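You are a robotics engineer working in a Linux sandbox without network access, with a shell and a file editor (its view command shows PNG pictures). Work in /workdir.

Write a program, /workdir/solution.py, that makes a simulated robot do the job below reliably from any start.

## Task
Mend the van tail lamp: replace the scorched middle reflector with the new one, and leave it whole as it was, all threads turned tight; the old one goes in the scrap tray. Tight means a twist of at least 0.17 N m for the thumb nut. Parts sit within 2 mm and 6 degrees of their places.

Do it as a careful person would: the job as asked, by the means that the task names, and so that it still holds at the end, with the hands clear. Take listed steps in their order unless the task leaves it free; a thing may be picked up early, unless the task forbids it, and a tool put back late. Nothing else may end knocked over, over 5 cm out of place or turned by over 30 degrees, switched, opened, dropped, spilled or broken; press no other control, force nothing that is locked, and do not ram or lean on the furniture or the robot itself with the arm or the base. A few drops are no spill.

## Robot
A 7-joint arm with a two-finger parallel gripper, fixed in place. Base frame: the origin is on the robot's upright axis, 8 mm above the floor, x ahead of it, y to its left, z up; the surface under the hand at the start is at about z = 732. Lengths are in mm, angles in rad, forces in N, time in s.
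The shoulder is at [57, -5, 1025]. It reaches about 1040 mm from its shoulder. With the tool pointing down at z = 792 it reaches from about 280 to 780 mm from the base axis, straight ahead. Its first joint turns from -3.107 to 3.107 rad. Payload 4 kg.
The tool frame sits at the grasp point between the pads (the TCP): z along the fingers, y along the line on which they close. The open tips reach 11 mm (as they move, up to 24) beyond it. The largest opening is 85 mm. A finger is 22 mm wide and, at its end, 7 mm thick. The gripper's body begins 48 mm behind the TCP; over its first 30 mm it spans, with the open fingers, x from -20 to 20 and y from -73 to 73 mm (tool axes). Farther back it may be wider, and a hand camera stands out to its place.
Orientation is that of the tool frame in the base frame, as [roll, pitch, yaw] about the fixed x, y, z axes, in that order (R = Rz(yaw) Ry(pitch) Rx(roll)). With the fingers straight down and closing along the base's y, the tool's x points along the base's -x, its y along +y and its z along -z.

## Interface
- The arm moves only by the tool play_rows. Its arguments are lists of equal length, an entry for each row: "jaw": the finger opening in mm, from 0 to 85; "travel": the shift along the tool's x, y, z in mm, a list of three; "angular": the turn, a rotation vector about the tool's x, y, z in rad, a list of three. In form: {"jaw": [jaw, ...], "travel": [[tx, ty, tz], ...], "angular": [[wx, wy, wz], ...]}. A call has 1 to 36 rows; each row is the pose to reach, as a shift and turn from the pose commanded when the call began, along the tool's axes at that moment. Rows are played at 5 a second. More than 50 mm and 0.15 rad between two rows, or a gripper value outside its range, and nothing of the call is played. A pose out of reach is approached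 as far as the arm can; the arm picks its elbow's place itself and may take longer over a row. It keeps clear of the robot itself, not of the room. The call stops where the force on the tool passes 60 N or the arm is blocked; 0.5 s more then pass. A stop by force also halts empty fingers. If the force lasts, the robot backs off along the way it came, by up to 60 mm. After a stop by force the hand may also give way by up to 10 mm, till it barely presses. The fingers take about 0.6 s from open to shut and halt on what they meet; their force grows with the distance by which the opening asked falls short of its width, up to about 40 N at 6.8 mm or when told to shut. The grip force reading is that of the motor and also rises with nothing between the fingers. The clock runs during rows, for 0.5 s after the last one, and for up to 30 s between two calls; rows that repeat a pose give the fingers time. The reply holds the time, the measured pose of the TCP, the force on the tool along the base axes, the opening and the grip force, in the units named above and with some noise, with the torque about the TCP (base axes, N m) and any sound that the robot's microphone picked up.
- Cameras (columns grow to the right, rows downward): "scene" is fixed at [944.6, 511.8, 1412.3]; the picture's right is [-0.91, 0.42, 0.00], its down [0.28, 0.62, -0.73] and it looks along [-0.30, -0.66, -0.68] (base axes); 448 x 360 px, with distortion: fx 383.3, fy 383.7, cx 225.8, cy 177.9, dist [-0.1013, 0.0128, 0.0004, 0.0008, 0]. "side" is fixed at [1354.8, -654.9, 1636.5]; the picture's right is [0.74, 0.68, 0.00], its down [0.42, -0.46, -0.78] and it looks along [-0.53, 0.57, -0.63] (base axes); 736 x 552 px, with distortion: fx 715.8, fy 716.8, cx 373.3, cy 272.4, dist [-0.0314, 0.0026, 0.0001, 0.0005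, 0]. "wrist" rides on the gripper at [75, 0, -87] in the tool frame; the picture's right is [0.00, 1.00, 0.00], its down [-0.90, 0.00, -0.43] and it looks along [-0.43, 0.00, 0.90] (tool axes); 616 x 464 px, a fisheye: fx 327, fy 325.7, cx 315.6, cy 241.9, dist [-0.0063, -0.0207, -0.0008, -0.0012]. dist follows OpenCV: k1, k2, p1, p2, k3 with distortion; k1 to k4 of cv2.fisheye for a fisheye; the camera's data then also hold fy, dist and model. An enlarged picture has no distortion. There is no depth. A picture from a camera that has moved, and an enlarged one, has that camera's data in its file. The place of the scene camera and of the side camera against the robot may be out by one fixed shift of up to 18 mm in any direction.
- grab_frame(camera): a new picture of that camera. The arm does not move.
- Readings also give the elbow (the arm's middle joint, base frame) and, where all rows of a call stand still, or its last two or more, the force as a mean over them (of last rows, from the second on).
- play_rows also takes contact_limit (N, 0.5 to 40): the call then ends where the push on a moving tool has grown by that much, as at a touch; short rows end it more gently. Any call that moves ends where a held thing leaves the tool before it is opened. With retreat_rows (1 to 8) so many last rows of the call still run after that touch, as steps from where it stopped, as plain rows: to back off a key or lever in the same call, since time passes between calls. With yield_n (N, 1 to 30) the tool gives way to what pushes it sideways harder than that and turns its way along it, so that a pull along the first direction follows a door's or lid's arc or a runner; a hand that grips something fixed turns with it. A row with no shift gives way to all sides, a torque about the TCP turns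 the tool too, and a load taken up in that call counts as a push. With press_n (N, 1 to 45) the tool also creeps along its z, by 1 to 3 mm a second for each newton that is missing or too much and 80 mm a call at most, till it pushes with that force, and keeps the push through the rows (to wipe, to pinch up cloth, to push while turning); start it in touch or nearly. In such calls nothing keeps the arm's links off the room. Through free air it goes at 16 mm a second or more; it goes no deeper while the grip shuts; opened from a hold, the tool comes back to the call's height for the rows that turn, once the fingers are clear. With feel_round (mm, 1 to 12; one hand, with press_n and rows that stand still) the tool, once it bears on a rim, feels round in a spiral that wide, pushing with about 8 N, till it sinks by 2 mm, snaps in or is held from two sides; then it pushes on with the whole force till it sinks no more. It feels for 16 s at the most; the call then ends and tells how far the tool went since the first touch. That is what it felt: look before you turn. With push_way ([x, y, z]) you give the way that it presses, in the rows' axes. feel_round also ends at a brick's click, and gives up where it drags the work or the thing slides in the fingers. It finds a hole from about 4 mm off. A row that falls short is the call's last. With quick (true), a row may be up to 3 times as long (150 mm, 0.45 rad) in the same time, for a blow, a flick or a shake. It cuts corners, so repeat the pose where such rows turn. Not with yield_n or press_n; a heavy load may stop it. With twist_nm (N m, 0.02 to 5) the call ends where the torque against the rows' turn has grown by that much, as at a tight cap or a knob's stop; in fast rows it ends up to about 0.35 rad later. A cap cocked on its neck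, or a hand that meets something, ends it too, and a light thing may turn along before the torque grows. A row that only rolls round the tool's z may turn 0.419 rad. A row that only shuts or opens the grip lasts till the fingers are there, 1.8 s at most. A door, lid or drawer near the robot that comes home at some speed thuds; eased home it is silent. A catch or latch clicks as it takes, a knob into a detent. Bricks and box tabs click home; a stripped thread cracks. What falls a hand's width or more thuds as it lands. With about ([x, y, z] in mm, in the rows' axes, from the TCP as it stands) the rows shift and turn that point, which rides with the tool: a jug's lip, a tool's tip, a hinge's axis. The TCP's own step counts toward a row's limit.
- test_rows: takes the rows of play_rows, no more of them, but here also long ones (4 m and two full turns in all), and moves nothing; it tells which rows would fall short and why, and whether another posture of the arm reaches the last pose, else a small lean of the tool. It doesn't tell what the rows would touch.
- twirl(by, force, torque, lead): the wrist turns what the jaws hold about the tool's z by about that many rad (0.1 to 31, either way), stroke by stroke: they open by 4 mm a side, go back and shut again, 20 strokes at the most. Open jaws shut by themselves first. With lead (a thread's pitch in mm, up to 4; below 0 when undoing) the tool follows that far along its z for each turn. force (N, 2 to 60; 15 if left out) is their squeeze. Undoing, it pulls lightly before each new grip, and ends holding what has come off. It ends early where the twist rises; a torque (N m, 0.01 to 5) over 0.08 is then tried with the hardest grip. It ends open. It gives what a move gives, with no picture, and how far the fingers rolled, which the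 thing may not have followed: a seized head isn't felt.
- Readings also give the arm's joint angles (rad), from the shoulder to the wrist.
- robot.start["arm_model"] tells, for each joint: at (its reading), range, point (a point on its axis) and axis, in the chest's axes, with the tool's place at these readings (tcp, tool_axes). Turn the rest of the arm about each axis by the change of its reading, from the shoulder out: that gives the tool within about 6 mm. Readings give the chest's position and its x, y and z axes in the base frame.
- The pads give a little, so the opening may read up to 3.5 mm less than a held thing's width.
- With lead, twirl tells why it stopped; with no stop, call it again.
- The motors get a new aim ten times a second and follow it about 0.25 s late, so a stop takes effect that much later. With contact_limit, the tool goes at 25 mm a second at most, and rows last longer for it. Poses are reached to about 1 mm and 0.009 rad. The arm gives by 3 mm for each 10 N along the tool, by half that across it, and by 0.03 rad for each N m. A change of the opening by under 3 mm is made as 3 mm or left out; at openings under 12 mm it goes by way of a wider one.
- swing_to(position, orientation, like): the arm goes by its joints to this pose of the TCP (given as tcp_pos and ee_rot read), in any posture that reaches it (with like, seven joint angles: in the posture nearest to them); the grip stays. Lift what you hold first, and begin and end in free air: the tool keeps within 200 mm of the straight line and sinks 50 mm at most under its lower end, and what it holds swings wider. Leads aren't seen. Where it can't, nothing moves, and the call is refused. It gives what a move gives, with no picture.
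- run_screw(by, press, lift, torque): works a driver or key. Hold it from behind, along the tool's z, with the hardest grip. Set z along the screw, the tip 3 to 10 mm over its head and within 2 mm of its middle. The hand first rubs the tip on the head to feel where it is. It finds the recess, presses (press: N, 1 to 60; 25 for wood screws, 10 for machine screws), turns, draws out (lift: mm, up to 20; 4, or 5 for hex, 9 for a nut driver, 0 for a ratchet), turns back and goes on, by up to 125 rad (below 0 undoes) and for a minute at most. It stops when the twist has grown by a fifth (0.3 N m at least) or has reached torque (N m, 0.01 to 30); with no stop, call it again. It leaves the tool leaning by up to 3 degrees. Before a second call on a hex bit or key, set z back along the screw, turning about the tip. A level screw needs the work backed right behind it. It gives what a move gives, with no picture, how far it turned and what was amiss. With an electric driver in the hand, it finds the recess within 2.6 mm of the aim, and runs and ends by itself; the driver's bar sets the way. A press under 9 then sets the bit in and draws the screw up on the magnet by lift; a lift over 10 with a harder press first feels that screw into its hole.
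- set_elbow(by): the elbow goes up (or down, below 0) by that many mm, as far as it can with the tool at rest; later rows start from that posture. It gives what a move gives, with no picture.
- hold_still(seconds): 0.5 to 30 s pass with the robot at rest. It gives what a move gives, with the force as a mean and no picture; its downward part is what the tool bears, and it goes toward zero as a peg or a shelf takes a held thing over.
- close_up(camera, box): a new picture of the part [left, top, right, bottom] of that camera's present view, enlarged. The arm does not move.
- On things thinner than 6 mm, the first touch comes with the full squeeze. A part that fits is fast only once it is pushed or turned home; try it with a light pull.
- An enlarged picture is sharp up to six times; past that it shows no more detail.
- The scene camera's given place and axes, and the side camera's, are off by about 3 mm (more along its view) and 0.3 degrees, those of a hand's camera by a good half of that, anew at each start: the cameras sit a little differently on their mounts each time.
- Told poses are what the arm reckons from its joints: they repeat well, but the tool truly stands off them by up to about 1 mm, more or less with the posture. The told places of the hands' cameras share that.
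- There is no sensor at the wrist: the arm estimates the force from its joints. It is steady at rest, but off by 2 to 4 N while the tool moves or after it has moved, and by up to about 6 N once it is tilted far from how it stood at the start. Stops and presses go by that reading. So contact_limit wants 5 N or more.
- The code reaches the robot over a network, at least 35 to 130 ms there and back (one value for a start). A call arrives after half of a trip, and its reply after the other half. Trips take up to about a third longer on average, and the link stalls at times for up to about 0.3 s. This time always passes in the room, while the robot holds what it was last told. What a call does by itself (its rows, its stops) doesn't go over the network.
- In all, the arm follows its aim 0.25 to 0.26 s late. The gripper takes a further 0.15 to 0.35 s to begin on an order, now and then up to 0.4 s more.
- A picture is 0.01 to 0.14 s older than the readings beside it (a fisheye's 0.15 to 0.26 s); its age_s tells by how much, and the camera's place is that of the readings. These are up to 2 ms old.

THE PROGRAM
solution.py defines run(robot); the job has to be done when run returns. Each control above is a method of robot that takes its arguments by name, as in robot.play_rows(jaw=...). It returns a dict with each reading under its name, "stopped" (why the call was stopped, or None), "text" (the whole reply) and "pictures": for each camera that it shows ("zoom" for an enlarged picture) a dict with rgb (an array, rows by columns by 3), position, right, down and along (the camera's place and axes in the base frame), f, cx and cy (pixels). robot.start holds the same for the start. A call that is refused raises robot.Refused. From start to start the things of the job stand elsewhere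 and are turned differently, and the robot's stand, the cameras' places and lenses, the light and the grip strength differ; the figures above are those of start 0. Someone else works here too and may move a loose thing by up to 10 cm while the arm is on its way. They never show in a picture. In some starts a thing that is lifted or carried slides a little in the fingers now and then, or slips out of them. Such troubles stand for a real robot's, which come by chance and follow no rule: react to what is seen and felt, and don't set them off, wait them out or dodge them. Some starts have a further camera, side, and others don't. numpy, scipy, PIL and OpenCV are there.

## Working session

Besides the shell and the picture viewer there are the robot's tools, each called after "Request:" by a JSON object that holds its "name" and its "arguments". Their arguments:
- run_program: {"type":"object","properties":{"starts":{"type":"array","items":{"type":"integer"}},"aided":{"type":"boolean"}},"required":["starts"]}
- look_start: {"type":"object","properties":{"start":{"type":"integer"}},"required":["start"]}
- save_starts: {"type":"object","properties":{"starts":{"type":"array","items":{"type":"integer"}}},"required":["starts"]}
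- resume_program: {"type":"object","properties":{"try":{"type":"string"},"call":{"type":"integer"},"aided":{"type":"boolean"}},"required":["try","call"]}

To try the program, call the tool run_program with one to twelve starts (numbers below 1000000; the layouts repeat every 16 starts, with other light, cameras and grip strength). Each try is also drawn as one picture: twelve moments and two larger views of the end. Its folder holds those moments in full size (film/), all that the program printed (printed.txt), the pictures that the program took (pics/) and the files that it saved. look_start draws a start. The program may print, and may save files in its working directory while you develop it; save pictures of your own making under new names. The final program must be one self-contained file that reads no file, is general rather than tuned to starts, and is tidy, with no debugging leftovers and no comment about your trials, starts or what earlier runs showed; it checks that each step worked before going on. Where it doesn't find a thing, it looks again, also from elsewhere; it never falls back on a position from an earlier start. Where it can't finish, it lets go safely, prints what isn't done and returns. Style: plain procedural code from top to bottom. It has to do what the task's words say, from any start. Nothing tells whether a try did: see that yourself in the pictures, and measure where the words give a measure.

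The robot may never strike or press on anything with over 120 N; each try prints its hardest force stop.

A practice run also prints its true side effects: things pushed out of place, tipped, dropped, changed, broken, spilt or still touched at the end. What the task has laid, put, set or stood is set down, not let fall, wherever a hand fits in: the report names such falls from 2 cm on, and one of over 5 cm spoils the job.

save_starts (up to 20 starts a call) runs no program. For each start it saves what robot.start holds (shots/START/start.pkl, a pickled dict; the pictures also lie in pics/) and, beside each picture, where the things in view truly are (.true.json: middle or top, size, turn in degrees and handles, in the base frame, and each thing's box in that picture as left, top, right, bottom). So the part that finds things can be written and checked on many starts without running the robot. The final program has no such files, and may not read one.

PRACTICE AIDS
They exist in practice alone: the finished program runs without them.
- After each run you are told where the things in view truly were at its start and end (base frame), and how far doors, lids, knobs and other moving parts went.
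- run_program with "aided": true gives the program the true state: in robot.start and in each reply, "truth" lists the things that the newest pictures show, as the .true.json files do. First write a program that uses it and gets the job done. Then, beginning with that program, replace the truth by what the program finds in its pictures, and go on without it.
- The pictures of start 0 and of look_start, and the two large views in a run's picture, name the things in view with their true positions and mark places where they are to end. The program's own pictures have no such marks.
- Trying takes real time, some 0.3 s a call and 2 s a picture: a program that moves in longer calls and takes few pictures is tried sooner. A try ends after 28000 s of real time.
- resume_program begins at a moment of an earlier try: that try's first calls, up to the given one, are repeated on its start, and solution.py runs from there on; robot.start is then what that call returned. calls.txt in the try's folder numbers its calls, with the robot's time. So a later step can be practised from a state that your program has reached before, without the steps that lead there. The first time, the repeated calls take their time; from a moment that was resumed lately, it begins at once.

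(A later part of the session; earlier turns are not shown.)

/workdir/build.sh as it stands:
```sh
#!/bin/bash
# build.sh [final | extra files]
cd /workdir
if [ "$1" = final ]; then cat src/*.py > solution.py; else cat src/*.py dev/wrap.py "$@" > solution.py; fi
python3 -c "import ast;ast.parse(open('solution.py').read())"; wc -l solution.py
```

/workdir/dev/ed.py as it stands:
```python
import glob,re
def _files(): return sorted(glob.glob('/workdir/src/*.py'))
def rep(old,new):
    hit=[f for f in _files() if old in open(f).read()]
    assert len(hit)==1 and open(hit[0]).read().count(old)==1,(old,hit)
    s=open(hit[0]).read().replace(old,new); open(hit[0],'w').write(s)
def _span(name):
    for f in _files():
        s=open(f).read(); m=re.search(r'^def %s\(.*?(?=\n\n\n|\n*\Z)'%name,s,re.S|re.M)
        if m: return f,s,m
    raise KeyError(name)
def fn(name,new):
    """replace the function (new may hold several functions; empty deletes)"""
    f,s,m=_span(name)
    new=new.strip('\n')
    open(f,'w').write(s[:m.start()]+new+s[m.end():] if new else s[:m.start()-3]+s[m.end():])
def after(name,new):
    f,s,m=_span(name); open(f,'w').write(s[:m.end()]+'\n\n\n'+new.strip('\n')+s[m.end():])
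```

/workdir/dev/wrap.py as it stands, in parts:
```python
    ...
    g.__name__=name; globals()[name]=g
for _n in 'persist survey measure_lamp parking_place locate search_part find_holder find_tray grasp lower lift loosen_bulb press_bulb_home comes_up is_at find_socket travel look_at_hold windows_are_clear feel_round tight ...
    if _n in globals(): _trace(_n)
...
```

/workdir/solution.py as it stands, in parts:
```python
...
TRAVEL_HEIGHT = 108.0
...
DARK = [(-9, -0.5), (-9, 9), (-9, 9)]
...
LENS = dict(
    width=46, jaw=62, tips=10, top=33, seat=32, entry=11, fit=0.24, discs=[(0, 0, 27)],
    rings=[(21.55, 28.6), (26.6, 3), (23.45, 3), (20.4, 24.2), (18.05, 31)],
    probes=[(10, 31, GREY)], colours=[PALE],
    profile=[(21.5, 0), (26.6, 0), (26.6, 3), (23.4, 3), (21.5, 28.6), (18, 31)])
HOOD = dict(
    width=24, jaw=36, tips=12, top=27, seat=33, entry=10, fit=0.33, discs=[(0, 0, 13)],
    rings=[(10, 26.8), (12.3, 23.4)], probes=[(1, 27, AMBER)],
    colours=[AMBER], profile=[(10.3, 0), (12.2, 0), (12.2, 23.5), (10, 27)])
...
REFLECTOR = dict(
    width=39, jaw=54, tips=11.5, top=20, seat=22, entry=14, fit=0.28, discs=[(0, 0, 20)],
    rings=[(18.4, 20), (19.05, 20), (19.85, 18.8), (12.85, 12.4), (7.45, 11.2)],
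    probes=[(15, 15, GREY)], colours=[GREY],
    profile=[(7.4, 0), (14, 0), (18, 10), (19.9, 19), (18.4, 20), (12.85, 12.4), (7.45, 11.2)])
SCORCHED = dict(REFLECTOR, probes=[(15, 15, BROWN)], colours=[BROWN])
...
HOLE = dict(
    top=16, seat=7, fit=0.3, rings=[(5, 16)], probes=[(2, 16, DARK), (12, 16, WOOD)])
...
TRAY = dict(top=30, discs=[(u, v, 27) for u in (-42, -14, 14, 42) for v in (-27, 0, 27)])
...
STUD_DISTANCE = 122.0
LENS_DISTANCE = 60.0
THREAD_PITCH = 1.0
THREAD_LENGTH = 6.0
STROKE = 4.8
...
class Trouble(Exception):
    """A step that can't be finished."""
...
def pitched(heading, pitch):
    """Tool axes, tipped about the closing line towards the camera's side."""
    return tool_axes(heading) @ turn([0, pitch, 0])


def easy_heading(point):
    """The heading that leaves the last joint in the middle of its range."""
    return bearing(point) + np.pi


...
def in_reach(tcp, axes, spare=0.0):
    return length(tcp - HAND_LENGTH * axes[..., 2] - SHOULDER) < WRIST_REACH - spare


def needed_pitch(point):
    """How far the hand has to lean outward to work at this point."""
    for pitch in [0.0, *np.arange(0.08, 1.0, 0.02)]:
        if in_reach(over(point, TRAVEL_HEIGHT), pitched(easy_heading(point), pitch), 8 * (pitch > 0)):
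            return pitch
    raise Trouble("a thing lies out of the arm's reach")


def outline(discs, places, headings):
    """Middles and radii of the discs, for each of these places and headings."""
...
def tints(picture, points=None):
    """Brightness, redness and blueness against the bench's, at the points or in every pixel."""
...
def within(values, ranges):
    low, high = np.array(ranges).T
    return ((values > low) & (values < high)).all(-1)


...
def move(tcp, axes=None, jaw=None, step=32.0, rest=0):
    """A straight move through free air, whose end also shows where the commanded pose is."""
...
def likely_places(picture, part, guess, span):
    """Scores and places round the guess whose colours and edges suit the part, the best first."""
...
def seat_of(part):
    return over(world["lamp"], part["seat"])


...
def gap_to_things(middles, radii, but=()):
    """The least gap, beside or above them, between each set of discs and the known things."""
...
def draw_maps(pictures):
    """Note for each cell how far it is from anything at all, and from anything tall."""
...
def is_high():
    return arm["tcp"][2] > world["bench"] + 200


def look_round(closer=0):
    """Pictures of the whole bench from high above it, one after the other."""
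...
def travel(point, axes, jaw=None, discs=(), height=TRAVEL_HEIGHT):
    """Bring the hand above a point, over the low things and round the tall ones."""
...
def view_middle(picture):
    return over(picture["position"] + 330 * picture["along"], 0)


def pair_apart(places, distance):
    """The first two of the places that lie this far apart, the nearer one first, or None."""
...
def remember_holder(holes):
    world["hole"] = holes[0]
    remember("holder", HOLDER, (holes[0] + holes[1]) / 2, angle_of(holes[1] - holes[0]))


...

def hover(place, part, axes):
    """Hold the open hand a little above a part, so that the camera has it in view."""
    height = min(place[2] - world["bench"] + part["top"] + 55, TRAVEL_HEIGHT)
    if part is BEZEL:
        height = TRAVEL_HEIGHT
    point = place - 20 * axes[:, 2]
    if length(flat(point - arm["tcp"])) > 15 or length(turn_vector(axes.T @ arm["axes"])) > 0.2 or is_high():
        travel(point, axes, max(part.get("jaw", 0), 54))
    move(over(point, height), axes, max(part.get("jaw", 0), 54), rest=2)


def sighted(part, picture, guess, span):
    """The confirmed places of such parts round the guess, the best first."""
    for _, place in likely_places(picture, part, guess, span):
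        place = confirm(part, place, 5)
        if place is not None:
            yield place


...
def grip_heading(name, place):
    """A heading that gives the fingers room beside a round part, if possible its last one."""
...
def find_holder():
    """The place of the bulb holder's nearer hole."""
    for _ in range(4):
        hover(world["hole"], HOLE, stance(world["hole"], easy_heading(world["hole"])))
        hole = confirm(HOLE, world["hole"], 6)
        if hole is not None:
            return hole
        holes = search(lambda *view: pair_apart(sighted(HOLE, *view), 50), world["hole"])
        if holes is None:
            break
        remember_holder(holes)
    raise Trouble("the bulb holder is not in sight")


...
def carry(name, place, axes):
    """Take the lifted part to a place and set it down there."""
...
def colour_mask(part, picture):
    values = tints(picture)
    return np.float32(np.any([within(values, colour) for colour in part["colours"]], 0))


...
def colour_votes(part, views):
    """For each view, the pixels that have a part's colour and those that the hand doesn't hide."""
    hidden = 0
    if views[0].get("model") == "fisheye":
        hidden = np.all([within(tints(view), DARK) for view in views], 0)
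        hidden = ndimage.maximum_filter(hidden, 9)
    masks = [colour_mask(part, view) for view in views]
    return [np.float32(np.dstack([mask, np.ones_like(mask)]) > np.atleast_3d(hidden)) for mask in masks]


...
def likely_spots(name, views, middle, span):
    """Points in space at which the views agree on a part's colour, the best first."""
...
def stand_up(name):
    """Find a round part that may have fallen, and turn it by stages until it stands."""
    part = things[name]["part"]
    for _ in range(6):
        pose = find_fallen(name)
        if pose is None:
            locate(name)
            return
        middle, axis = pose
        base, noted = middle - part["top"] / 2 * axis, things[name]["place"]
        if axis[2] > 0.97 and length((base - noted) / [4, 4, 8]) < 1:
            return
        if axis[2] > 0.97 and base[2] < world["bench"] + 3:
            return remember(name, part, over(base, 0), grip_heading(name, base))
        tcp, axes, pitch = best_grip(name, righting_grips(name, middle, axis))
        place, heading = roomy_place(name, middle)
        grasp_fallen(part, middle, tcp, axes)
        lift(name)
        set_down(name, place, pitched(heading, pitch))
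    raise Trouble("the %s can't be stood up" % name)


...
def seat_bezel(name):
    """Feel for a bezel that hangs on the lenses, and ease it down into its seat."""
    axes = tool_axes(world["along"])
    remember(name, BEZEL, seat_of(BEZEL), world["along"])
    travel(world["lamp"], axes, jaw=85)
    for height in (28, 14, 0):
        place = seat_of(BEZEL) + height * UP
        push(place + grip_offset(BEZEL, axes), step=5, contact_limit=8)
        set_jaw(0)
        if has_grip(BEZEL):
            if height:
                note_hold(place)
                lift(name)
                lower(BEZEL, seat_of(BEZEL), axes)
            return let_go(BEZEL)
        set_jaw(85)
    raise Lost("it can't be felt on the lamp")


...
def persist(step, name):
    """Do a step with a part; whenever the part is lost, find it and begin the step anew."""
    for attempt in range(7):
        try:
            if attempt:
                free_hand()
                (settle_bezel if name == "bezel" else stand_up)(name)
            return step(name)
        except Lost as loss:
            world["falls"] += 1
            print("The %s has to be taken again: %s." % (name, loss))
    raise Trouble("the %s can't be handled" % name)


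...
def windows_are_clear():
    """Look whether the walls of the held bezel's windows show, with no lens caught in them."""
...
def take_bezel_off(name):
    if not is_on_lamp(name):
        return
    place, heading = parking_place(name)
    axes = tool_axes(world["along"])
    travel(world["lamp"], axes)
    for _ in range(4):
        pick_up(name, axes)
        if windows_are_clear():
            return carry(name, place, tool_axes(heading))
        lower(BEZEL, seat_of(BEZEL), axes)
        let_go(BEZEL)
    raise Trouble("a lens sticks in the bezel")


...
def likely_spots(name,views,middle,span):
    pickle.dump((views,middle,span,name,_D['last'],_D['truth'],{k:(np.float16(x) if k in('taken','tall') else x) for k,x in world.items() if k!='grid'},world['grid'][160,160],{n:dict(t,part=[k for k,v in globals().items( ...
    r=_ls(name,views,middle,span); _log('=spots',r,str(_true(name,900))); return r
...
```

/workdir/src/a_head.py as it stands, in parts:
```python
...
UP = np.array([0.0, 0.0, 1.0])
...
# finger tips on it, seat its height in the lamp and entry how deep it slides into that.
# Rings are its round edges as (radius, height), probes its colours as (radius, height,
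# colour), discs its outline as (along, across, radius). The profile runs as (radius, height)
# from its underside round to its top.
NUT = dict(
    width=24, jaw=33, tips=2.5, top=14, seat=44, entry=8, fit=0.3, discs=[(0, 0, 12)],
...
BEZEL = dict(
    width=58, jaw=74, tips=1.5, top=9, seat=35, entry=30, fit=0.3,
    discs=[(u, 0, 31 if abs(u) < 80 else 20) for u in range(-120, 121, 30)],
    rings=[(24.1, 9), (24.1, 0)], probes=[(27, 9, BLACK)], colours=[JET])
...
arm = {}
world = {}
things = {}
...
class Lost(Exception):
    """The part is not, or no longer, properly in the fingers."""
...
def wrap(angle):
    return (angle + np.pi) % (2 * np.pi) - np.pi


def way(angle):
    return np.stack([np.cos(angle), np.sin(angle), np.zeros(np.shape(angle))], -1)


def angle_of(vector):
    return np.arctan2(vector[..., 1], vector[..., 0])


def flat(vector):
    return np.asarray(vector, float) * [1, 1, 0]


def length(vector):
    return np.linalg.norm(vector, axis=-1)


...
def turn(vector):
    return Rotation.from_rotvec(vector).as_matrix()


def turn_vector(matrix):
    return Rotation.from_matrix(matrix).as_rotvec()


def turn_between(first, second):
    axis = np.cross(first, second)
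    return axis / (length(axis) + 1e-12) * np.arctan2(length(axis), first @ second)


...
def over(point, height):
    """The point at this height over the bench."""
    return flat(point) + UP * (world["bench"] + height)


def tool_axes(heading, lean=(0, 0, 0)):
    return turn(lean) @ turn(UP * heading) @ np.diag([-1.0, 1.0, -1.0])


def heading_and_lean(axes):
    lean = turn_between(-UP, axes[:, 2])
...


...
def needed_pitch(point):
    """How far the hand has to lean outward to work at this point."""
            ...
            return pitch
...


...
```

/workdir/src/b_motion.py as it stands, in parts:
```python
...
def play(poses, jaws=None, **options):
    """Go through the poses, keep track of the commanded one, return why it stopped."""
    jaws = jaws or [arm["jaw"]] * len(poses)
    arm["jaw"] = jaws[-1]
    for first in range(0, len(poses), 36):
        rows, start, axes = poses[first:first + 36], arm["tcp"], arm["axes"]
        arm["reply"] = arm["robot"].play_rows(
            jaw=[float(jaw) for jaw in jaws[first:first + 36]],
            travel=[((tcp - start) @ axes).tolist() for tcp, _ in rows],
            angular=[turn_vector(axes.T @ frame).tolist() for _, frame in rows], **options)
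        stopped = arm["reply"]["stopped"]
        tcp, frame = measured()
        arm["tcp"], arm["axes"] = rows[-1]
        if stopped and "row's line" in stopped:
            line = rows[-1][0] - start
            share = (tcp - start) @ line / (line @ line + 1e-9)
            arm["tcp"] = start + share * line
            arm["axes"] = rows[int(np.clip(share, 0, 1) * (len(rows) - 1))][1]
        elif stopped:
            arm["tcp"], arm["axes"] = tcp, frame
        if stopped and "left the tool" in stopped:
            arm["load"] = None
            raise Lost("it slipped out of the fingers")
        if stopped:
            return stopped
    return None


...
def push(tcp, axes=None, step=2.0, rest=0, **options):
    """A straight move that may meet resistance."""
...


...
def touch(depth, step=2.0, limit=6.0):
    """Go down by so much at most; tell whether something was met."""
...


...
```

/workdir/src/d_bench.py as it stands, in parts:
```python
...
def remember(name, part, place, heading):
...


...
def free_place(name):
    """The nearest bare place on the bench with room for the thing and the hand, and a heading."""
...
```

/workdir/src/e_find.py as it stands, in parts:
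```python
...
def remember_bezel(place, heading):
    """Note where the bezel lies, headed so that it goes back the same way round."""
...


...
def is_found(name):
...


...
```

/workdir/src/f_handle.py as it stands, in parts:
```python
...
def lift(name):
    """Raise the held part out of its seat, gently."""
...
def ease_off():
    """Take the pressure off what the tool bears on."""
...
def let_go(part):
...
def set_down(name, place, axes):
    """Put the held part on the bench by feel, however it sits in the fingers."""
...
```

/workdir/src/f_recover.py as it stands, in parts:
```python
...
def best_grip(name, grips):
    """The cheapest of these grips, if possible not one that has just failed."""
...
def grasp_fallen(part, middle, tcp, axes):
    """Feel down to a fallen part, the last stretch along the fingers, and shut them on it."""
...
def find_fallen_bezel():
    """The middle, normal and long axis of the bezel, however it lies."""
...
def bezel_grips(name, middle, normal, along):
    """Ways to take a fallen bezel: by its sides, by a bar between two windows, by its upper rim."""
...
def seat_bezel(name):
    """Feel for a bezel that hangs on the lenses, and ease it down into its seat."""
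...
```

```bash
cd /workdir && cat > /tmp/e.py <<'EOF'
exec(open('/workdir/dev/ed.py').read())
rep('''        elif stopped:
            arm["tcp"], arm["axes"] = tcp, frame
''','''        elif stopped or length(turn_vector(frame @ arm["axes"].T)) > 0.08:
            arm["tcp"], arm["axes"] = tcp, frame
''')
rep('''# Rings are its round edges as (radius, height), probes its colours as (radius, height,
# colour), discs its outline as (along, across, radius). The profile runs as (radius, height)
# from its underside round to its top.
''','''# Rings are its round edges as (radius, height), and fit is how well they have to match a
# picture. Probes are its colours as (radius, height, colour), discs its outline as (along,
# across, radius). The profile runs as (radius, height) from its underside round to its top.
''')
fn('settle_bezel','''
def level_bezel(part, middle, normal, along):
    """Turn the held bezel, which is cocked on the lenses, level and let it down on them."""
    level = turn(turn_between(normal, UP))
    skew = wrap(2 * (world["along"] - angle_of(level @ along))) / 2
    axes, height = turn(skew * UP) @ level @ arm["axes"], middle[2] - world["bench"]
    push(over(world["lamp"], height) - axes @ arm["hold"], axes, step=1, contact_limit=15)
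    touch(height - BEZEL["seat"])
    ease_off()
    let_go(part)


def settle_bezel(name):
    """Find the bezel after a fall, and see to it that it lies flat, in its seat or on the bench."""
    middle, normal, along = find_fallen_bezel()
    height = middle[2] - world["bench"]
    on_lenses = length(flat(middle - world["lamp"])) < 7 and abs(along @ way(world["along"])) > 0.99
    if on_lenses and height < 50:
        seat_bezel(name)
        return
    remember_bezel(over(middle, 0), angle_of(along))
    tcp, axes, part = best_grip(name, bezel_grips(name, middle, normal, along))
    if part is BEZEL and height < 8 and not needed_pitch(middle) and is_found(name):
        return
    place, heading = free_place(name)
    swing = heading - things[name]["heading"]
    remember(name, part, over(middle, 0), heading_and_lean(axes)[0])
    grasp_fallen(part, middle, tcp, axes)
    if on_lenses:
        level_bezel(part, middle, normal, along)
        seat_bezel(name)
        return
    lift(name)
    set_down(name, place, tool_axes(things[name]["heading"] + swing))
    remember(name, BEZEL, place, heading)
    if not is_found(name):
        raise Lost("it doesn't lie flat")
''')
EOF
python3 /tmp/e.py; awk 'length>100 {print FILENAME": "FNR": "$0}' src/*.py
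```

```text
src/a_head.py: 190:         if in_reach(over(point, TRAVEL_HEIGHT), pitched(easy_heading(point), pitch), 8 * (pitch > 0)):
src/e_find.py: 49:         holes = next(filter(None, (pair_apart([at for _, at in sight], 50) for sight in sights)), None)
src/e_find.py: 55:                       for score, place in likely_places(picture, REFLECTOR, view_middle(picture), 260)
src/e_find.py: 132:     if length(flat(point - arm["tcp"])) > 15 or length(turn_vector(axes.T @ arm["axes"])) > 0.2 or is_high():
src/f_recover.py: 37:     return [np.float32(np.dstack([mask, np.ones_like(mask)]) > np.atleast_3d(hidden)) for mask in masks]
src/f_recover.py: 63:     rings, faces = (pairs[:, :1, None] * spokes + pairs[:, 1:, None] * UP for pairs in (profile, normals))
src/f_recover.py: 96:     """Shake poses, each a middle and one or two axes, less and less; give the best with its score."""
src/f_recover.py: 114:     """The middle and axis of a part, near one of the spots, that suit the views best, and how well."""
src/f_recover.py: 135:     spots = likely_spots(name, views, spot, radius)[:2] + [noted] * int(length(noted - spot) < radius)
src/f_recover.py: 209:         if abs(axis @ way(heading + np.pi / 2)) > 0.15 or abs(wrap(heading - easy_heading(aim))) > 2.7:
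src/g_steps.py: 249:     for name, part in (("bezel", BEZEL), ("lens", LENS), ("hood", HOOD), ("old reflector", SCORCHED)):
src/g_steps.py: 275:         print("Not done:", ", ".join("%s (%s)" % (step.__name__.replace("_", " "), name) for step, name in left))
```

```bash
cd /workdir && cat > /tmp/e.py <<'EOF'
exec(open('/workdir/dev/ed.py').read())
fn('needed_pitch','''
def needed_pitch(point):
    """How far the hand has to lean outward to work at this point."""
    tcp = over(point, TRAVEL_HEIGHT)
    for pitch in [0.0, *np.arange(0.08, 1.0, 0.02)]:
        if in_reach(tcp, pitched(easy_heading(point), pitch), 8 * (pitch > 0)):
            return pitch
    raise Trouble("a thing lies out of the arm's reach")
''')
fn('survey','''
def spot_holes(picture):
    """The two holes of the bulb holder, or None."""
    sights = likely_places(picture, HOLE, view_middle(picture), 260)
    return pair_apart([place for _, place in sights], HOLE_DISTANCE)


def survey():
    """Find the tray, the holder and the new reflector, and map the bench."""
    pictures = []
    for closer in (0, 60, -40):
        pictures += look_round(closer)
        tray = next(filter(None, map(spot_tray, pictures)), None)
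        holes = next(filter(None, map(spot_holes, pictures)), None)
        if not tray or not holes:
            continue
        remember("tray", TRAY, *tray)
        remember_holder(holes)
        draw_maps(pictures)
        sights = [(score, place) for picture in pictures
                  for score, place in likely_places(picture, REFLECTOR, view_middle(picture), 260)
                  if gap_to_things(flat([place]), 0) > 0]
        if sights:
            place = max(sights, key=lambda sight: sight[0])[1]
            remember("new reflector", REFLECTOR, place, easy_heading(place))
            return
    raise Trouble("the scrap tray, the bulb holder or the new reflector is not in sight")
''')
rep('''LENS_DISTANCE = 60.0
''','''LENS_DISTANCE = 60.0
HOLE_DISTANCE = 50.0
''')
rep('''pair_apart(sighted(HOLE, *view), 50), world["hole"])''','''pair_apart(sighted(HOLE, *view), HOLE_DISTANCE), world["hole"])''')
fn('hover','''
def hover(place, part, axes):
    """Hold the open hand a little above a part, so that the camera has it in view."""
    height = min(place[2] - world["bench"] + part["top"] + 55, TRAVEL_HEIGHT)
    if part is BEZEL:
        height = TRAVEL_HEIGHT
    point, jaw = place - 20 * axes[:, 2], max(part.get("jaw", 0), 54)
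    swing = length(turn_vector(axes.T @ arm["axes"]))
    if length(flat(point - arm["tcp"])) > 15 or swing > 0.2 or is_high():
        travel(point, axes, jaw)
    move(over(point, height), axes, jaw, rest=2)
''')
rep('''    hidden = 0
    if views[0].get("model") == "fisheye":
        hidden = np.all([within(tints(view), DARK) for view in views], 0)
        hidden = ndimage.maximum_filter(hidden, 9)
    masks = [colour_mask(part, view) for view in views]
    return [np.float32(np.dstack([mask, np.ones_like(mask)]) > np.atleast_3d(hidden)) for mask in masks]
''','''    hidden = 0
    if views[0].get("model") == "fisheye":
        hidden = np.all([within(tints(view), DARK) for view in views], 0)
        hidden = ndimage.maximum_filter(hidden, 9)[..., None]
    masks = [colour_mask(part, view) for view in views]
    return [np.float32(np.dstack([mask, np.ones_like(mask)]) > hidden) for mask in masks]
''')
rep('''    rings, faces = (pairs[:, :1, None] * spokes + pairs[:, 1:, None] * UP for pairs in (profile, normals))
''','''    rings, faces = (pairs[:, :1, None] * spokes + pairs[:, 1:, None] * UP
                    for pairs in (profile, normals))
''')
rep('"""Shake poses, each a middle and one or two axes, less and less; give the best with its score."""','"""Shake poses (a middle and one or two axes) less and less; give the best and its score."""')
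rep('"""The middle and axis of a part, near one of the spots, that suit the views best, and how well."""','"""The part\'s middle and axis, near one of the spots, that suit the views best, and how well."""')
rep('''    spots = likely_spots(name, views, spot, radius)[:2] + [noted] * int(length(noted - spot) < radius)
    if not spots:
''','''    spots = likely_spots(name, views, spot, radius)[:2]
    if length(noted - spot) < radius:
        spots.append(noted)
    if not spots:
''')
rep('''        if abs(axis @ way(heading + np.pi / 2)) > 0.15 or abs(wrap(heading - easy_heading(aim))) > 2.7:
''','''        cant = abs(axis @ way(heading + np.pi / 2))
        if cant > 0.15 or abs(wrap(heading - easy_heading(aim))) > 2.7:
''')
rep('''    for name, part in (("bezel", BEZEL), ("lens", LENS), ("hood", HOOD), ("old reflector", SCORCHED)):
        remember(name, part, seat_of(part), world["along"])
''','''    stack = {"bezel": BEZEL, "lens": LENS, "hood": HOOD, "old reflector": SCORCHED}
    for name, part in stack.items():
        remember(name, part, seat_of(part), world["along"])
''')
rep('''        print("Not done:", ", ".join("%s (%s)" % (step.__name__.replace("_", " "), name) for step, name in left))
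''','''        for step, name in left:
            print("Not done: %s (%s)" % (step.__name__.replace("_", " "), name))
''')
rep('''            lift(name)
            return carry(name, place, tool_axes(heading))
''','''            lift(name)
            carry(name, place, tool_axes(heading))
            return
''')
rep('''        if windows_are_clear():
            return carry(name, place, tool_axes(heading))
''','''        if windows_are_clear():
            carry(name, place, tool_axes(heading))
            return
''')
rep('''            return remember(name, part, over(base, 0), grip_heading(name, base))
''','''            remember(name, part, over(base, 0), grip_heading(name, base))
            return
''')
rep('''            return let_go(BEZEL)
''','''            let_go(BEZEL)
            return
''')
rep('''                (settle_bezel if name == "bezel" else stand_up)(name)
            return step(name)
''','''                (settle_bezel if name == "bezel" else stand_up)(name)
            step(name)
            return
''')
EOF
python3 /tmp/e.py; awk 'length>100 {print FILENAME": "FNR": "$0}' src/*.py; ./build.sh; python3 -m pyflakes solution.py 2>&1 | head
```

```text
1917 solution.py
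python3.13: No module named pyflakes
```

Request:
{"name": "run_program", "arguments": {"starts": [5004,5005,5006,5007,5008,5009,5010,5011,5012,5013,5014,5015], "aided": true}}

```text
start 5004: the program ran to its end; ended at 988 s after 479 calls; force stops 0; side effects: none; picture: runs/043_start5004/film.png
truly, at the start (base frame, mm): reflector middle [800.0, 311.0, 742.0], turned 115.0 degrees; amber bulb hood middle [752.0, 101.0, 779.0], turned 95.0 degrees; lamp lens middle [757.0, 42.0, 781.0], turned 95.0 degrees; lamp lens middle [752.0, 101.0, 781.0], turned 95.0 degrees; lamp lens middle [747.0, 161.0, 781.0], turned 95.0 degrees; lamp bezel middle [751.0, 101.0, 772.0], turned 95.0 degrees; thumb nut middle [762.0, -20.0, 783.0], turned 95.0 degrees; thumb nut middle [741.0, 223.0, 783.0], turned 95.0 degrees; scorched middle reflector middle [752.0, 101.0, 764.0], turned 95.0 degrees; lamp scrap top [724.0, -172.0, 736.0], turned 95.0 degrees; leaflet middle [418.0, -39.0, 865.0], turned 88.0 degrees; parts box middle [403.0, -409.0, 782.0], turned 95.0 degrees
truly, at the end (base frame, mm): reflector middle [752.0, 101.0, 764.0], turned -176.0 degrees; amber bulb hood middle [752.0, 101.0, 779.0], turned 99.0 degrees; lamp lens middle [757.0, 42.0, 781.0], turned 95.0 degrees; lamp lens middle [751.0, 102.0, 781.0], turned 95.0 degrees; lamp lens middle [747.0, 161.0, 781.0], turned 95.0 degrees; lamp bezel middle [752.0, 101.0, 772.0], turned 95.0 degrees; thumb nut middle [762.0, -20.0, 783.0], turned 114.0 degrees; thumb nut middle [741.0, 223.0, 783.0], turned 123.0 degrees; scorched middle reflector middle [716.0, -169.0, 746.0], turned 5.0 degrees; lamp scrap top [724.0, -172.0, 736.0], turned 95.0 degrees; scrap tray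 middle [724.0, -172.0, 747.0], turned 95.0 degrees; leaflet middle [418.0, -39.0, 865.0], turned 88.0 degrees; bulb holder middle [671.0, 345.0, 740.0], turned 95.0 degrees
The lamp is whole again, with its new reflector; the old one is in the scrap tray.

start 5005: the program ran to its end; ended at 1186 s after 571 calls; force stops 0; side effects: none; picture: runs/043_start5005/film.png
truly, at the start (base frame, mm): reflector middle [887.0, 3.0, 758.0], turned -103.0 degrees; amber bulb hood middle [742.0, -57.0, 794.0], turned 92.0 degrees; lamp lens middle [744.0, -117.0, 796.0], turned 92.0 degrees; lamp lens middle [742.0, -57.0, 796.0], turned 92.0 degrees; lamp lens middle [739.0, 3.0, 796.0], turned 92.0 degrees; lamp bezel middle [741.0, -57.0, 787.0], turned 92.0 degrees; thumb nut middle [746.0, -179.0, 799.0], turned 92.0 degrees; thumb nut middle [737.0, 65.0, 799.0], turned 92.0 degrees; scorched middle reflector middle [742.0, -57.0, 780.0], turned 92.0 degrees; lamp scrap top [701.0, -329.0, 752.0], turned 92.0 degrees; leaflet middle [490.0, -50.0, 880.0], turned 102.0 degrees; scrap tray middle [701.0, -329.0, 763.0], turned 92.0 degrees; parts box middle [369.0, -551.0, 798.0], turned 92.0 degrees
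truly, at the end (base frame, mm): reflector middle [742.0, -58.0, 780.0], turned 168.0 degrees; amber bulb hood middle [741.0, -57.0, 794.0], turned 92.0 degrees; lamp lens middle [744.0, -117.0, 796.0], turned 92.0 degrees; lamp lens middle [742.0, -58.0, 796.0], turned 88.0 degrees; lamp lens middle [739.0, 3.0, 796.0], turned 92.0 degrees; lamp bezel middle [742.0, -57.0, 787.0], turned 92.0 degrees; thumb nut middle [746.0, -179.0, 799.0], turned 117.0 degrees; thumb nut middle [737.0, 65.0, 799.0], turned 125.0 degrees; scorched middle reflector middle [693.0, -324.0, 762.0], turned 144.0 degrees; lamp scrap top [702.0, -329.0, 752.0], turned 92.0 degrees; scrap tray middle [702.0, -329.0, 763.0], turned 92.0 degrees; leaflet middle [490.0, -50.0, 880.0], turned 102.0 degrees; bulb holder middle [672.0, 190.0, 756.0], turned 92.0 degrees
The bezel has to be taken again: it slipped out of the fingers.
The lens has to be taken again: it doesn't sit in its place.
The lamp is whole again, with its new reflector; the old one is in the scrap tray.

start 5006: the program ran to its end; ended at 918 s after 457 calls; force stops 0; side effects: none; picture: runs/043_start5006/film.png
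truly, at the start (base frame, mm): reflector middle [544.0, -253.0, 749.0], turned -9.0 degrees; amber bulb hood middle [671.0, -136.0, 786.0], turned -91.0 degrees; lamp lens middle [672.0, -76.0, 788.0], turned -91.0 degrees; lamp lens middle [671.0, -136.0, 788.0], turned -91.0 degrees; lamp lens middle [670.0, -196.0, 788.0], turned -91.0 degrees; lamp bezel middle [671.0, -136.0, 779.0], turned -91.0 degrees; thumb nut middle [672.0, -14.0, 790.0], turned -91.0 degrees; thumb nut middle [670.0, -258.0, 790.0], turned -91.0 degrees; scorched middle reflector middle [671.0, -136.0, 771.0], turned -91.0 degrees; lamp scrap top [724.0, 133.0, 743.0], turned -91.0 degrees; scrap tray middle [724.0, 133.0, 754.0], turned -91.0 degrees
truly, at the end (base frame, mm): reflector middle [671.0, -136.0, 771.0], turned -42.0 degrees; amber bulb hood middle [671.0, -136.0, 786.0], turned -91.0 degrees; lamp lens middle [672.0, -76.0, 788.0], turned -91.0 degrees; lamp lens middle [671.0, -136.0, 788.0], turned -91.0 degrees; lamp lens middle [670.0, -196.0, 788.0], turned -91.0 degrees; lamp bezel middle [671.0, -136.0, 779.0], turned -91.0 degrees; thumb nut middle [672.0, -14.0, 790.0], turned -66.0 degrees; thumb nut middle [670.0, -258.0, 790.0], turned -52.0 degrees; scorched middle reflector middle [714.0, 132.0, 753.0], turned 0.0 degrees; lamp scrap top [724.0, 133.0, 743.0], turned -91.0 degrees; scrap tray middle [724.0, 133.0, 754.0], turned -91.0 degrees; leaflet middle [970.0, -116.0, 872.0], turned -78.0 degrees; bulb holder middle [728.0, -386.0, 747.0], turned -91.0 degrees
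The lamp is whole again, with its new reflector; the old one is in the scrap tray.

start 5007: the program ran to its end; ended at 1063 s after 523 calls; force stops 0; side effects: none; picture: runs/043_start5007/film.png
truly, at the start (base frame, mm): reflector middle [59.0, -546.0, 745.0], turned 139.0 degrees; amber bulb hood middle [353.0, -561.0, 781.0], turned -138.0 degrees; lamp lens middle [397.0, -520.0, 783.0], turned -138.0 degrees; lamp lens middle [353.0, -561.0, 783.0], turned -138.0 degrees; lamp lens middle [309.0, -601.0, 783.0], turned -138.0 degrees; lamp bezel middle [353.0, -561.0, 774.0], turned -138.0 degrees; thumb nut middle [443.0, -478.0, 786.0], turned -138.0 degrees; thumb nut middle [263.0, -643.0, 786.0], turned -138.0 degrees; scorched middle reflector middle [353.0, -561.0, 767.0], turned -138.0 degrees; lamp scrap top [586.0, -415.0, 738.0], turned -138.0 degrees; scrap tray middle [586.0, -415.0, 749.0], turned -138.0 degrees
truly, at the end (base frame, mm): reflector middle [353.0, -561.0, 767.0], turned 121.0 degrees; amber bulb hood middle [353.0, -561.0, 781.0], turned -151.0 degrees; lamp lens middle [397.0, -520.0, 783.0], turned -138.0 degrees; lamp lens middle [353.0, -562.0, 783.0], turned -138.0 degrees; lamp lens middle [309.0, -601.0, 783.0], turned -138.0 degrees; lamp bezel middle [353.0, -561.0, 774.0], turned -138.0 degrees; thumb nut middle [443.0, -478.0, 786.0], turned -120.0 degrees; thumb nut middle [263.0, -643.0, 786.0], turned -104.0 degrees; scorched middle reflector middle [579.0, -409.0, 749.0], turned -47.0 degrees; lamp scrap top [586.0, -415.0, 738.0], turned -138.0 degrees; scrap tray middle [586.0, -415.0, 749.0], turned -138.0 degrees; leaflet middle [589.0, -757.0, 867.0], turned -124.0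 degrees; bulb holder middle [208.0, -773.0, 742.0], turned -137.0 degrees
The bulb has to be taken again: it doesn't go into its place.
The lamp is whole again, with its new reflector; the old one is in the scrap tray.

start 5008: the program ran to its end; ended at 1100 s after 515 calls; force stops 0; side effects: none; picture: runs/043_start5008/film.png
truly, at the start (base frame, mm): reflector middle [894.0, 112.0, 742.0], turned 61.0 degrees; amber bulb hood middle [714.0, 32.0, 778.0], turned 93.0 degrees; lamp lens middle [718.0, -28.0, 780.0], turned 93.0 degrees; lamp lens middle [714.0, 32.0, 780.0], turned 93.0 degrees; lamp lens middle [711.0, 92.0, 780.0], turned 93.0 degrees; lamp bezel middle [714.0, 32.0, 771.0], turned 93.0 degrees; thumb nut middle [722.0, -90.0, 783.0], turned 93.0 degrees; thumb nut middle [707.0, 154.0, 783.0], turned 93.0 degrees; scorched middle reflector middle [714.0, 32.0, 764.0], turned 93.0 degrees; lamp scrap top [681.0, -240.0, 736.0], turned 93.0 degrees; leaflet middle [412.0, -8.0, 865.0], turned 100.0 degrees; bulb holder middle [639.0, 278.0, 740.0], turned 93.0 degrees; spray can middle [293.0, 538.0, 832.0], turned 93.0 degrees
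truly, at the end (base frame, mm): reflector middle [714.0, 32.0, 764.0], turned -32.0 degrees; amber bulb hood middle [715.0, 33.0, 778.0], turned 94.0 degrees; lamp lens middle [718.0, -28.0, 780.0], turned 93.0 degrees; lamp lens middle [715.0, 32.0, 780.0], turned 93.0 degrees; lamp lens middle [711.0, 92.0, 780.0], turned 93.0 degrees; lamp bezel middle [715.0, 32.0, 771.0], turned 93.0 degrees; thumb nut middle [722.0, -90.0, 783.0], turned 29.0 degrees; thumb nut middle [707.0, 154.0, 783.0], turned 123.0 degrees; scorched middle reflector middle [671.0, -237.0, 746.0], turned -177.0 degrees; lamp scrap top [681.0, -240.0, 736.0], turned 93.0 degrees; scrap tray middle [681.0, -240.0, 747.0], turned 93.0 degrees; leaflet middle [412.0, -8.0, 865.0], turned 100.0 degrees; bulb holder middle [639.0, 278.0, 740.0], turned 93.0 degrees
The lamp is whole again, with its new reflector; the old one is in the scrap tray.

start 5009: the program ran to its end; ended at 962 s after 462 calls; force stops 0; side effects: none; picture: runs/043_start5009/film.png
truly, at the start (base frame, mm): reflector middle [745.0, 143.0, 758.0], turned 178.0 degrees; amber bulb hood middle [706.0, -36.0, 794.0], turned 88.0 degrees; lamp lens middle [704.0, -96.0, 796.0], turned 88.0 degrees; lamp lens middle [706.0, -36.0, 796.0], turned 88.0 degrees; lamp lens middle [708.0, 24.0, 796.0], turned 88.0 degrees; lamp bezel middle [706.0, -36.0, 787.0], turned 88.0 degrees; thumb nut middle [701.0, -158.0, 799.0], turned 88.0 degrees; thumb nut middle [711.0, 86.0, 799.0], turned 88.0 degrees; scorched middle reflector middle [706.0, -36.0, 780.0], turned 88.0 degrees; lamp scrap top [646.0, -304.0, 752.0], turned 88.0 degrees; leaflet middle [403.0, -22.0, 880.0], turned 76.0 degrees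; bulb holder middle [655.0, 216.0, 756.0], turned 88.0 degrees; spray can middle [336.0, 509.0, 848.0], turned 88.0 degrees
truly, at the end (base frame, mm): reflector middle [706.0, -36.0, 780.0], turned 14.0 degrees; amber bulb hood middle [706.0, -37.0, 794.0], turned 88.0 degrees; lamp lens middle [704.0, -96.0, 796.0], turned 88.0 degrees; lamp lens middle [706.0, -36.0, 796.0], turned 88.0 degrees; lamp lens middle [708.0, 24.0, 796.0], turned 88.0 degrees; lamp bezel middle [706.0, -36.0, 787.0], turned 87.0 degrees; thumb nut middle [701.0, -158.0, 799.0], turned 114.0 degrees; thumb nut middle [711.0, 86.0, 799.0], turned 106.0 degrees; scorched middle reflector middle [637.0, -299.0, 762.0], turned 177.0 degrees; lamp scrap top [646.0, -304.0, 752.0], turned 88.0 degrees; bulb holder middle [655.0, 216.0, 756.0], turned 87.0 degrees; leaflet middle [403.0, -22.0, 880.0], turned 76.0 degrees; scrap tray middle [646.0, -304.0, 763.0], turned 88.0 degrees
The lamp is whole again, with its new reflector; the old one is in the scrap tray.

start 5010: the program ran to its end; ended at 1053 s after 507 calls; force stops 0; side effects: none; picture: runs/043_start5010/film.png
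truly, at the start (base frame, mm): reflector middle [758.0, 216.0, 753.0], turned 169.0 degrees; amber bulb hood middle [724.0, -27.0, 790.0], turned 96.0 degrees; lamp lens middle [730.0, -86.0, 792.0], turned 96.0 degrees; lamp lens middle [724.0, -27.0, 792.0], turned 96.0 degrees; lamp lens middle [717.0, 33.0, 792.0], turned 96.0 degrees; lamp bezel middle [724.0, -27.0, 783.0], turned 96.0 degrees; thumb nut middle [736.0, -148.0, 794.0], turned 96.0 degrees; thumb nut middle [711.0, 95.0, 794.0], turned 96.0 degrees; scorched middle reflector middle [724.0, -27.0, 775.0], turned 96.0 degrees; lamp scrap top [702.0, -300.0, 747.0], turned 96.0 degrees; parts box middle [385.0, -544.0, 793.0], turned 96.0 degrees; leaflet middle [396.0, -78.0, 876.0], turned 92.0 degrees
truly, at the end (base frame, mm): reflector middle [724.0, -27.0, 775.0], turned 66.0 degrees; amber bulb hood middle [724.0, -26.0, 790.0], turned 96.0 degrees; lamp lens middle [730.0, -86.0, 792.0], turned 96.0 degrees; lamp lens middle [724.0, -27.0, 792.0], turned 51.0 degrees; lamp lens middle [717.0, 33.0, 792.0], turned 96.0 degrees; lamp bezel middle [724.0, -27.0, 783.0], turned 96.0 degrees; thumb nut middle [736.0, -148.0, 794.0], turned 114.0 degrees; thumb nut middle [711.0, 95.0, 794.0], turned 126.0 degrees; scorched middle reflector middle [693.0, -296.0, 757.0], turned -174.0 degrees; lamp scrap top [702.0, -300.0, 747.0], turned 96.0 degrees; scrap tray middle [702.0, -300.0, 758.0], turned 96.0 degrees; leaflet middle [396.0, -78.0, 876.0], turned 92.0 degrees; bulb holder middle [638.0, 216.0, 751.0], turned 96.0 degrees
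The lamp is whole again, with its new reflector; the old one is in the scrap tray.

start 5011: the program ran to its end; ended at 1024 s after 506 calls; force stops 0; side effects: none; picture: runs/043_start5011/film.png
truly, at the start (base frame, mm): reflector middle [755.0, 171.0, 758.0], turned -172.0 degrees; amber bulb hood middle [709.0, -65.0, 794.0], turned 85.0 degrees; lamp lens middle [703.0, -125.0, 796.0], turned 85.0 degrees; lamp lens middle [709.0, -65.0, 796.0], turned 85.0 degrees; lamp lens middle [714.0, -5.0, 796.0], turned 85.0 degrees; lamp bezel middle [708.0, -65.0, 787.0], turned 85.0 degrees; thumb nut middle [697.0, -187.0, 799.0], turned 85.0 degrees; thumb nut middle [720.0, 56.0, 799.0], turned 85.0 degrees; scorched middle reflector middle [709.0, -65.0, 780.0], turned 85.0 degrees; lamp scrap top [634.0, -329.0, 751.0], turned 85.0 degrees; scrap tray middle [634.0, -329.0, 762.0], turned 85.0 degrees; leaflet middle [453.0, 60.0, 880.0], turned 101.0 degrees; parts box middle [275.0, -507.0, 797.0], turned 85.0 degrees
truly, at the end (base frame, mm): reflector middle [709.0, -65.0, 780.0], turned 76.0 degrees; amber bulb hood middle [709.0, -65.0, 794.0], turned 85.0 degrees; lamp lens middle [703.0, -125.0, 796.0], turned 85.0 degrees; lamp lens middle [709.0, -65.0, 796.0], turned 85.0 degrees; lamp lens middle [714.0, -5.0, 796.0], turned 85.0 degrees; lamp bezel middle [709.0, -65.0, 787.0], turned 85.0 degrees; thumb nut middle [697.0, -187.0, 799.0], turned 113.0 degrees; thumb nut middle [720.0, 56.0, 799.0], turned 102.0 degrees; scorched middle reflector middle [625.0, -324.0, 762.0], turned 159.0 degrees; lamp scrap top [634.0, -329.0, 751.0], turned 85.0 degrees; bulb holder middle [671.0, 189.0, 755.0], turned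 84.0 degrees; leaflet middle [453.0, 60.0, 880.0], turned 101.0 degrees; scrap tray middle [634.0, -329.0, 762.0], turned 85.0 degrees
The lamp is whole again, with its new reflector; the old one is in the scrap tray.

start 5012: the program ran to its end; ended at 1020 s after 499 calls; force stops 0; side effects: none; picture: runs/043_start5012/film.png
truly, at the start (base frame, mm): reflector middle [875.0, -23.0, 750.0], turned 85.0 degrees; amber bulb hood middle [743.0, -38.0, 787.0], turned 84.0 degrees; lamp lens middle [737.0, -98.0, 789.0], turned 84.0 degrees; lamp lens middle [743.0, -38.0, 789.0], turned 84.0 degrees; lamp lens middle [748.0, 21.0, 789.0], turned 84.0 degrees; lamp bezel middle [742.0, -39.0, 780.0], turned 84.0 degrees; thumb nut middle [731.0, -160.0, 791.0], turned 84.0 degrees; thumb nut middle [754.0, 83.0, 791.0], turned 84.0 degrees; scorched middle reflector middle [743.0, -38.0, 772.0], turned 84.0 degrees; lamp scrap top [667.0, -302.0, 744.0], turned 84.0 degrees; leaflet middle [427.0, -33.0, 873.0], turned 79.0 degrees; bulb holder middle [707.0, 216.0, 748.0], turned 84.0 degrees; scrap tray middle [667.0, -302.0, 755.0], turned 84.0 degrees
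truly, at the end (base frame, mm): reflector middle [743.0, -38.0, 772.0], turned 171.0 degrees; amber bulb hood middle [742.0, -39.0, 787.0], turned 85.0 degrees; lamp lens middle [737.0, -98.0, 789.0], turned 84.0 degrees; lamp lens middle [743.0, -38.0, 789.0], turned 84.0 degrees; lamp lens middle [748.0, 21.0, 789.0], turned 84.0 degrees; lamp bezel middle [742.0, -39.0, 780.0], turned 84.0 degrees; thumb nut middle [731.0, -160.0, 791.0], turned 117.0 degrees; thumb nut middle [754.0, 83.0, 791.0], turned 109.0 degrees; scorched middle reflector middle [658.0, -299.0, 754.0], turned -6.0 degrees; lamp scrap top [667.0, -302.0, 744.0], turned 84.0 degrees; bulb holder middle [707.0, 217.0, 748.0], turned 84.0 degrees; leaflet middle [427.0, -33.0, 873.0], turned 79.0 degrees; scrap tray middle [667.0, -302.0, 755.0], turned 84.0 degrees
The lamp is whole again, with its new reflector; the old one is in the scrap tray.

start 5013: the program ran to its end; ended at 1004 s after 493 calls; force stops 0; side effects: none; picture: runs/043_start5013/film.png
truly, at the start (base frame, mm): reflector middle [860.0, 163.0, 746.0], turned -135.0 degrees; amber bulb hood middle [730.0, 60.0, 782.0], turned 95.0 degrees; lamp lens middle [735.0, 0.0, 784.0], turned 95.0 degrees; lamp lens middle [730.0, 60.0, 784.0], turned 95.0 degrees; lamp lens middle [724.0, 120.0, 784.0], turned 95.0 degrees; lamp bezel middle [730.0, 60.0, 775.0], turned 95.0 degrees; thumb nut middle [741.0, -62.0, 787.0], turned 95.0 degrees; thumb nut middle [719.0, 181.0, 787.0], turned 95.0 degrees; scorched middle reflector middle [730.0, 60.0, 768.0], turned 95.0 degrees; lamp scrap top [704.0, -213.0, 740.0], turned 95.0 degrees; parts box middle [384.0, -453.0, 786.0], turned 95.0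 degrees; leaflet middle [440.0, 26.0, 868.0], turned 95.0 degrees; scrap tray middle [704.0, -213.0, 751.0], turned 95.0 degrees
truly, at the end (base frame, mm): reflector middle [730.0, 60.0, 768.0], turned 129.0 degrees; amber bulb hood middle [730.0, 60.0, 782.0], turned 95.0 degrees; lamp lens middle [735.0, 0.0, 784.0], turned 95.0 degrees; lamp lens middle [731.0, 60.0, 784.0], turned 95.0 degrees; lamp lens middle [724.0, 120.0, 784.0], turned 95.0 degrees; lamp bezel middle [730.0, 61.0, 775.0], turned 95.0 degrees; thumb nut middle [741.0, -62.0, 787.0], turned -54.0 degrees; thumb nut middle [719.0, 181.0, 787.0], turned 129.0 degrees; scorched middle reflector middle [695.0, -211.0, 750.0], turned -175.0 degrees; lamp scrap top [704.0, -213.0, 740.0], turned 95.0 degrees; scrap tray middle [704.0, -213.0, 751.0], turned 95.0 degrees; leaflet middle [440.0, 26.0, 868.0], turned 95.0 degrees; bulb holder middle [647.0, 303.0, 744.0], turned 95.0 degrees
The lamp is whole again, with its new reflector; the old one is in the scrap tray.

start 5014: the program ran to its end; ended at 1048 s after 500 calls; force stops 0; side effects: none; picture: runs/043_start5014/film.png
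truly, at the start (base frame, mm): reflector middle [722.0, 332.0, 755.0], turned -111.0 degrees; amber bulb hood middle [712.0, 104.0, 792.0], turned 95.0 degrees; lamp lens middle [717.0, 44.0, 794.0], turned 95.0 degrees; lamp lens middle [712.0, 104.0, 794.0], turned 95.0 degrees; lamp lens middle [706.0, 164.0, 794.0], turned 95.0 degrees; lamp bezel middle [711.0, 104.0, 785.0], turned 95.0 degrees; thumb nut middle [723.0, -17.0, 796.0], turned 95.0 degrees; thumb nut middle [700.0, 226.0, 796.0], turned 95.0 degrees; scorched middle reflector middle [712.0, 104.0, 777.0], turned 95.0 degrees; lamp scrap top [687.0, -169.0, 749.0], turned 95.0 degrees; leaflet middle [405.0, 50.0, 878.0], turned 105.0 degrees; bulb holder middle [628.0, 347.0, 753.0], turned 95.0 degrees
truly, at the end (base frame, mm): reflector middle [712.0, 104.0, 777.0], turned -43.0 degrees; amber bulb hood middle [712.0, 104.0, 792.0], turned 96.0 degrees; lamp lens middle [717.0, 44.0, 794.0], turned 95.0 degrees; lamp lens middle [712.0, 104.0, 794.0], turned 96.0 degrees; lamp lens middle [706.0, 164.0, 794.0], turned 95.0 degrees; lamp bezel middle [712.0, 104.0, 785.0], turned 96.0 degrees; thumb nut middle [723.0, -17.0, 796.0], turned 113.0 degrees; thumb nut middle [700.0, 226.0, 796.0], turned 139.0 degrees; scorched middle reflector middle [679.0, -167.0, 759.0], turned 6.0 degrees; lamp scrap top [687.0, -169.0, 749.0], turned 95.0 degrees; scrap tray middle [687.0, -169.0, 760.0], turned 95.0 degrees; leaflet middle [405.0, 50.0, 878.0], turned 105.0 degrees; bulb holder middle [628.0, 347.0, 753.0], turned 95.0 degrees
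The lamp is whole again, with its new reflector; the old one is in the scrap tray.

start 5015: the program ran to its end; ended at 1041 s after 495 calls; force stops 0; side effects: none; picture: runs/043_start5015/film.png
truly, at the start (base frame, mm): reflector middle [879.0, 72.0, 743.0], turned -83.0 degrees; amber bulb hood middle [708.0, -155.0, 779.0], turned 85.0 degrees; lamp lens middle [703.0, -214.0, 781.0], turned 85.0 degrees; lamp lens middle [708.0, -155.0, 781.0], turned 85.0 degrees; lamp lens middle [714.0, -95.0, 781.0], turned 85.0 degrees; lamp bezel middle [708.0, -155.0, 772.0], turned 85.0 degrees; thumb nut middle [697.0, -276.0, 784.0], turned 85.0 degrees; thumb nut middle [720.0, -33.0, 784.0], turned 85.0 degrees; scorched middle reflector middle [708.0, -155.0, 765.0], turned 85.0 degrees; lamp scrap top [633.0, -419.0, 737.0], turned 85.0 degrees; leaflet middle [355.0, -20.0, 865.0], turned 83.0 degrees; bulb holder middle [672.0, 100.0, 741.0], turned 85.0 degrees; scrap tray middle [633.0, -419.0, 748.0], turned 85.0 degrees
truly, at the end (base frame, mm): reflector middle [708.0, -155.0, 765.0], turned 178.0 degrees; amber bulb hood middle [708.0, -155.0, 779.0], turned 83.0 degrees; lamp lens middle [703.0, -214.0, 781.0], turned 85.0 degrees; lamp lens middle [709.0, -155.0, 781.0], turned 85.0 degrees; lamp lens middle [714.0, -95.0, 781.0], turned 85.0 degrees; lamp bezel middle [708.0, -155.0, 772.0], turned 85.0 degrees; thumb nut middle [697.0, -276.0, 784.0], turned 118.0 degrees; thumb nut middle [720.0, -33.0, 784.0], turned 102.0 degrees; scorched middle reflector middle [625.0, -412.0, 747.0], turned 174.0 degrees; lamp scrap top [633.0, -419.0, 737.0], turned 85.0 degrees; bulb holder middle [672.0, 100.0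, 741.0], turned 84.0 degrees; leaflet middle [355.0, -20.0, 865.0], turned 83.0 degrees; scrap tray middle [633.0, -419.0, 748.0], turned 85.0 degrees
The lamp is whole again, with its new reflector; the old one is in the scrap tray.
```

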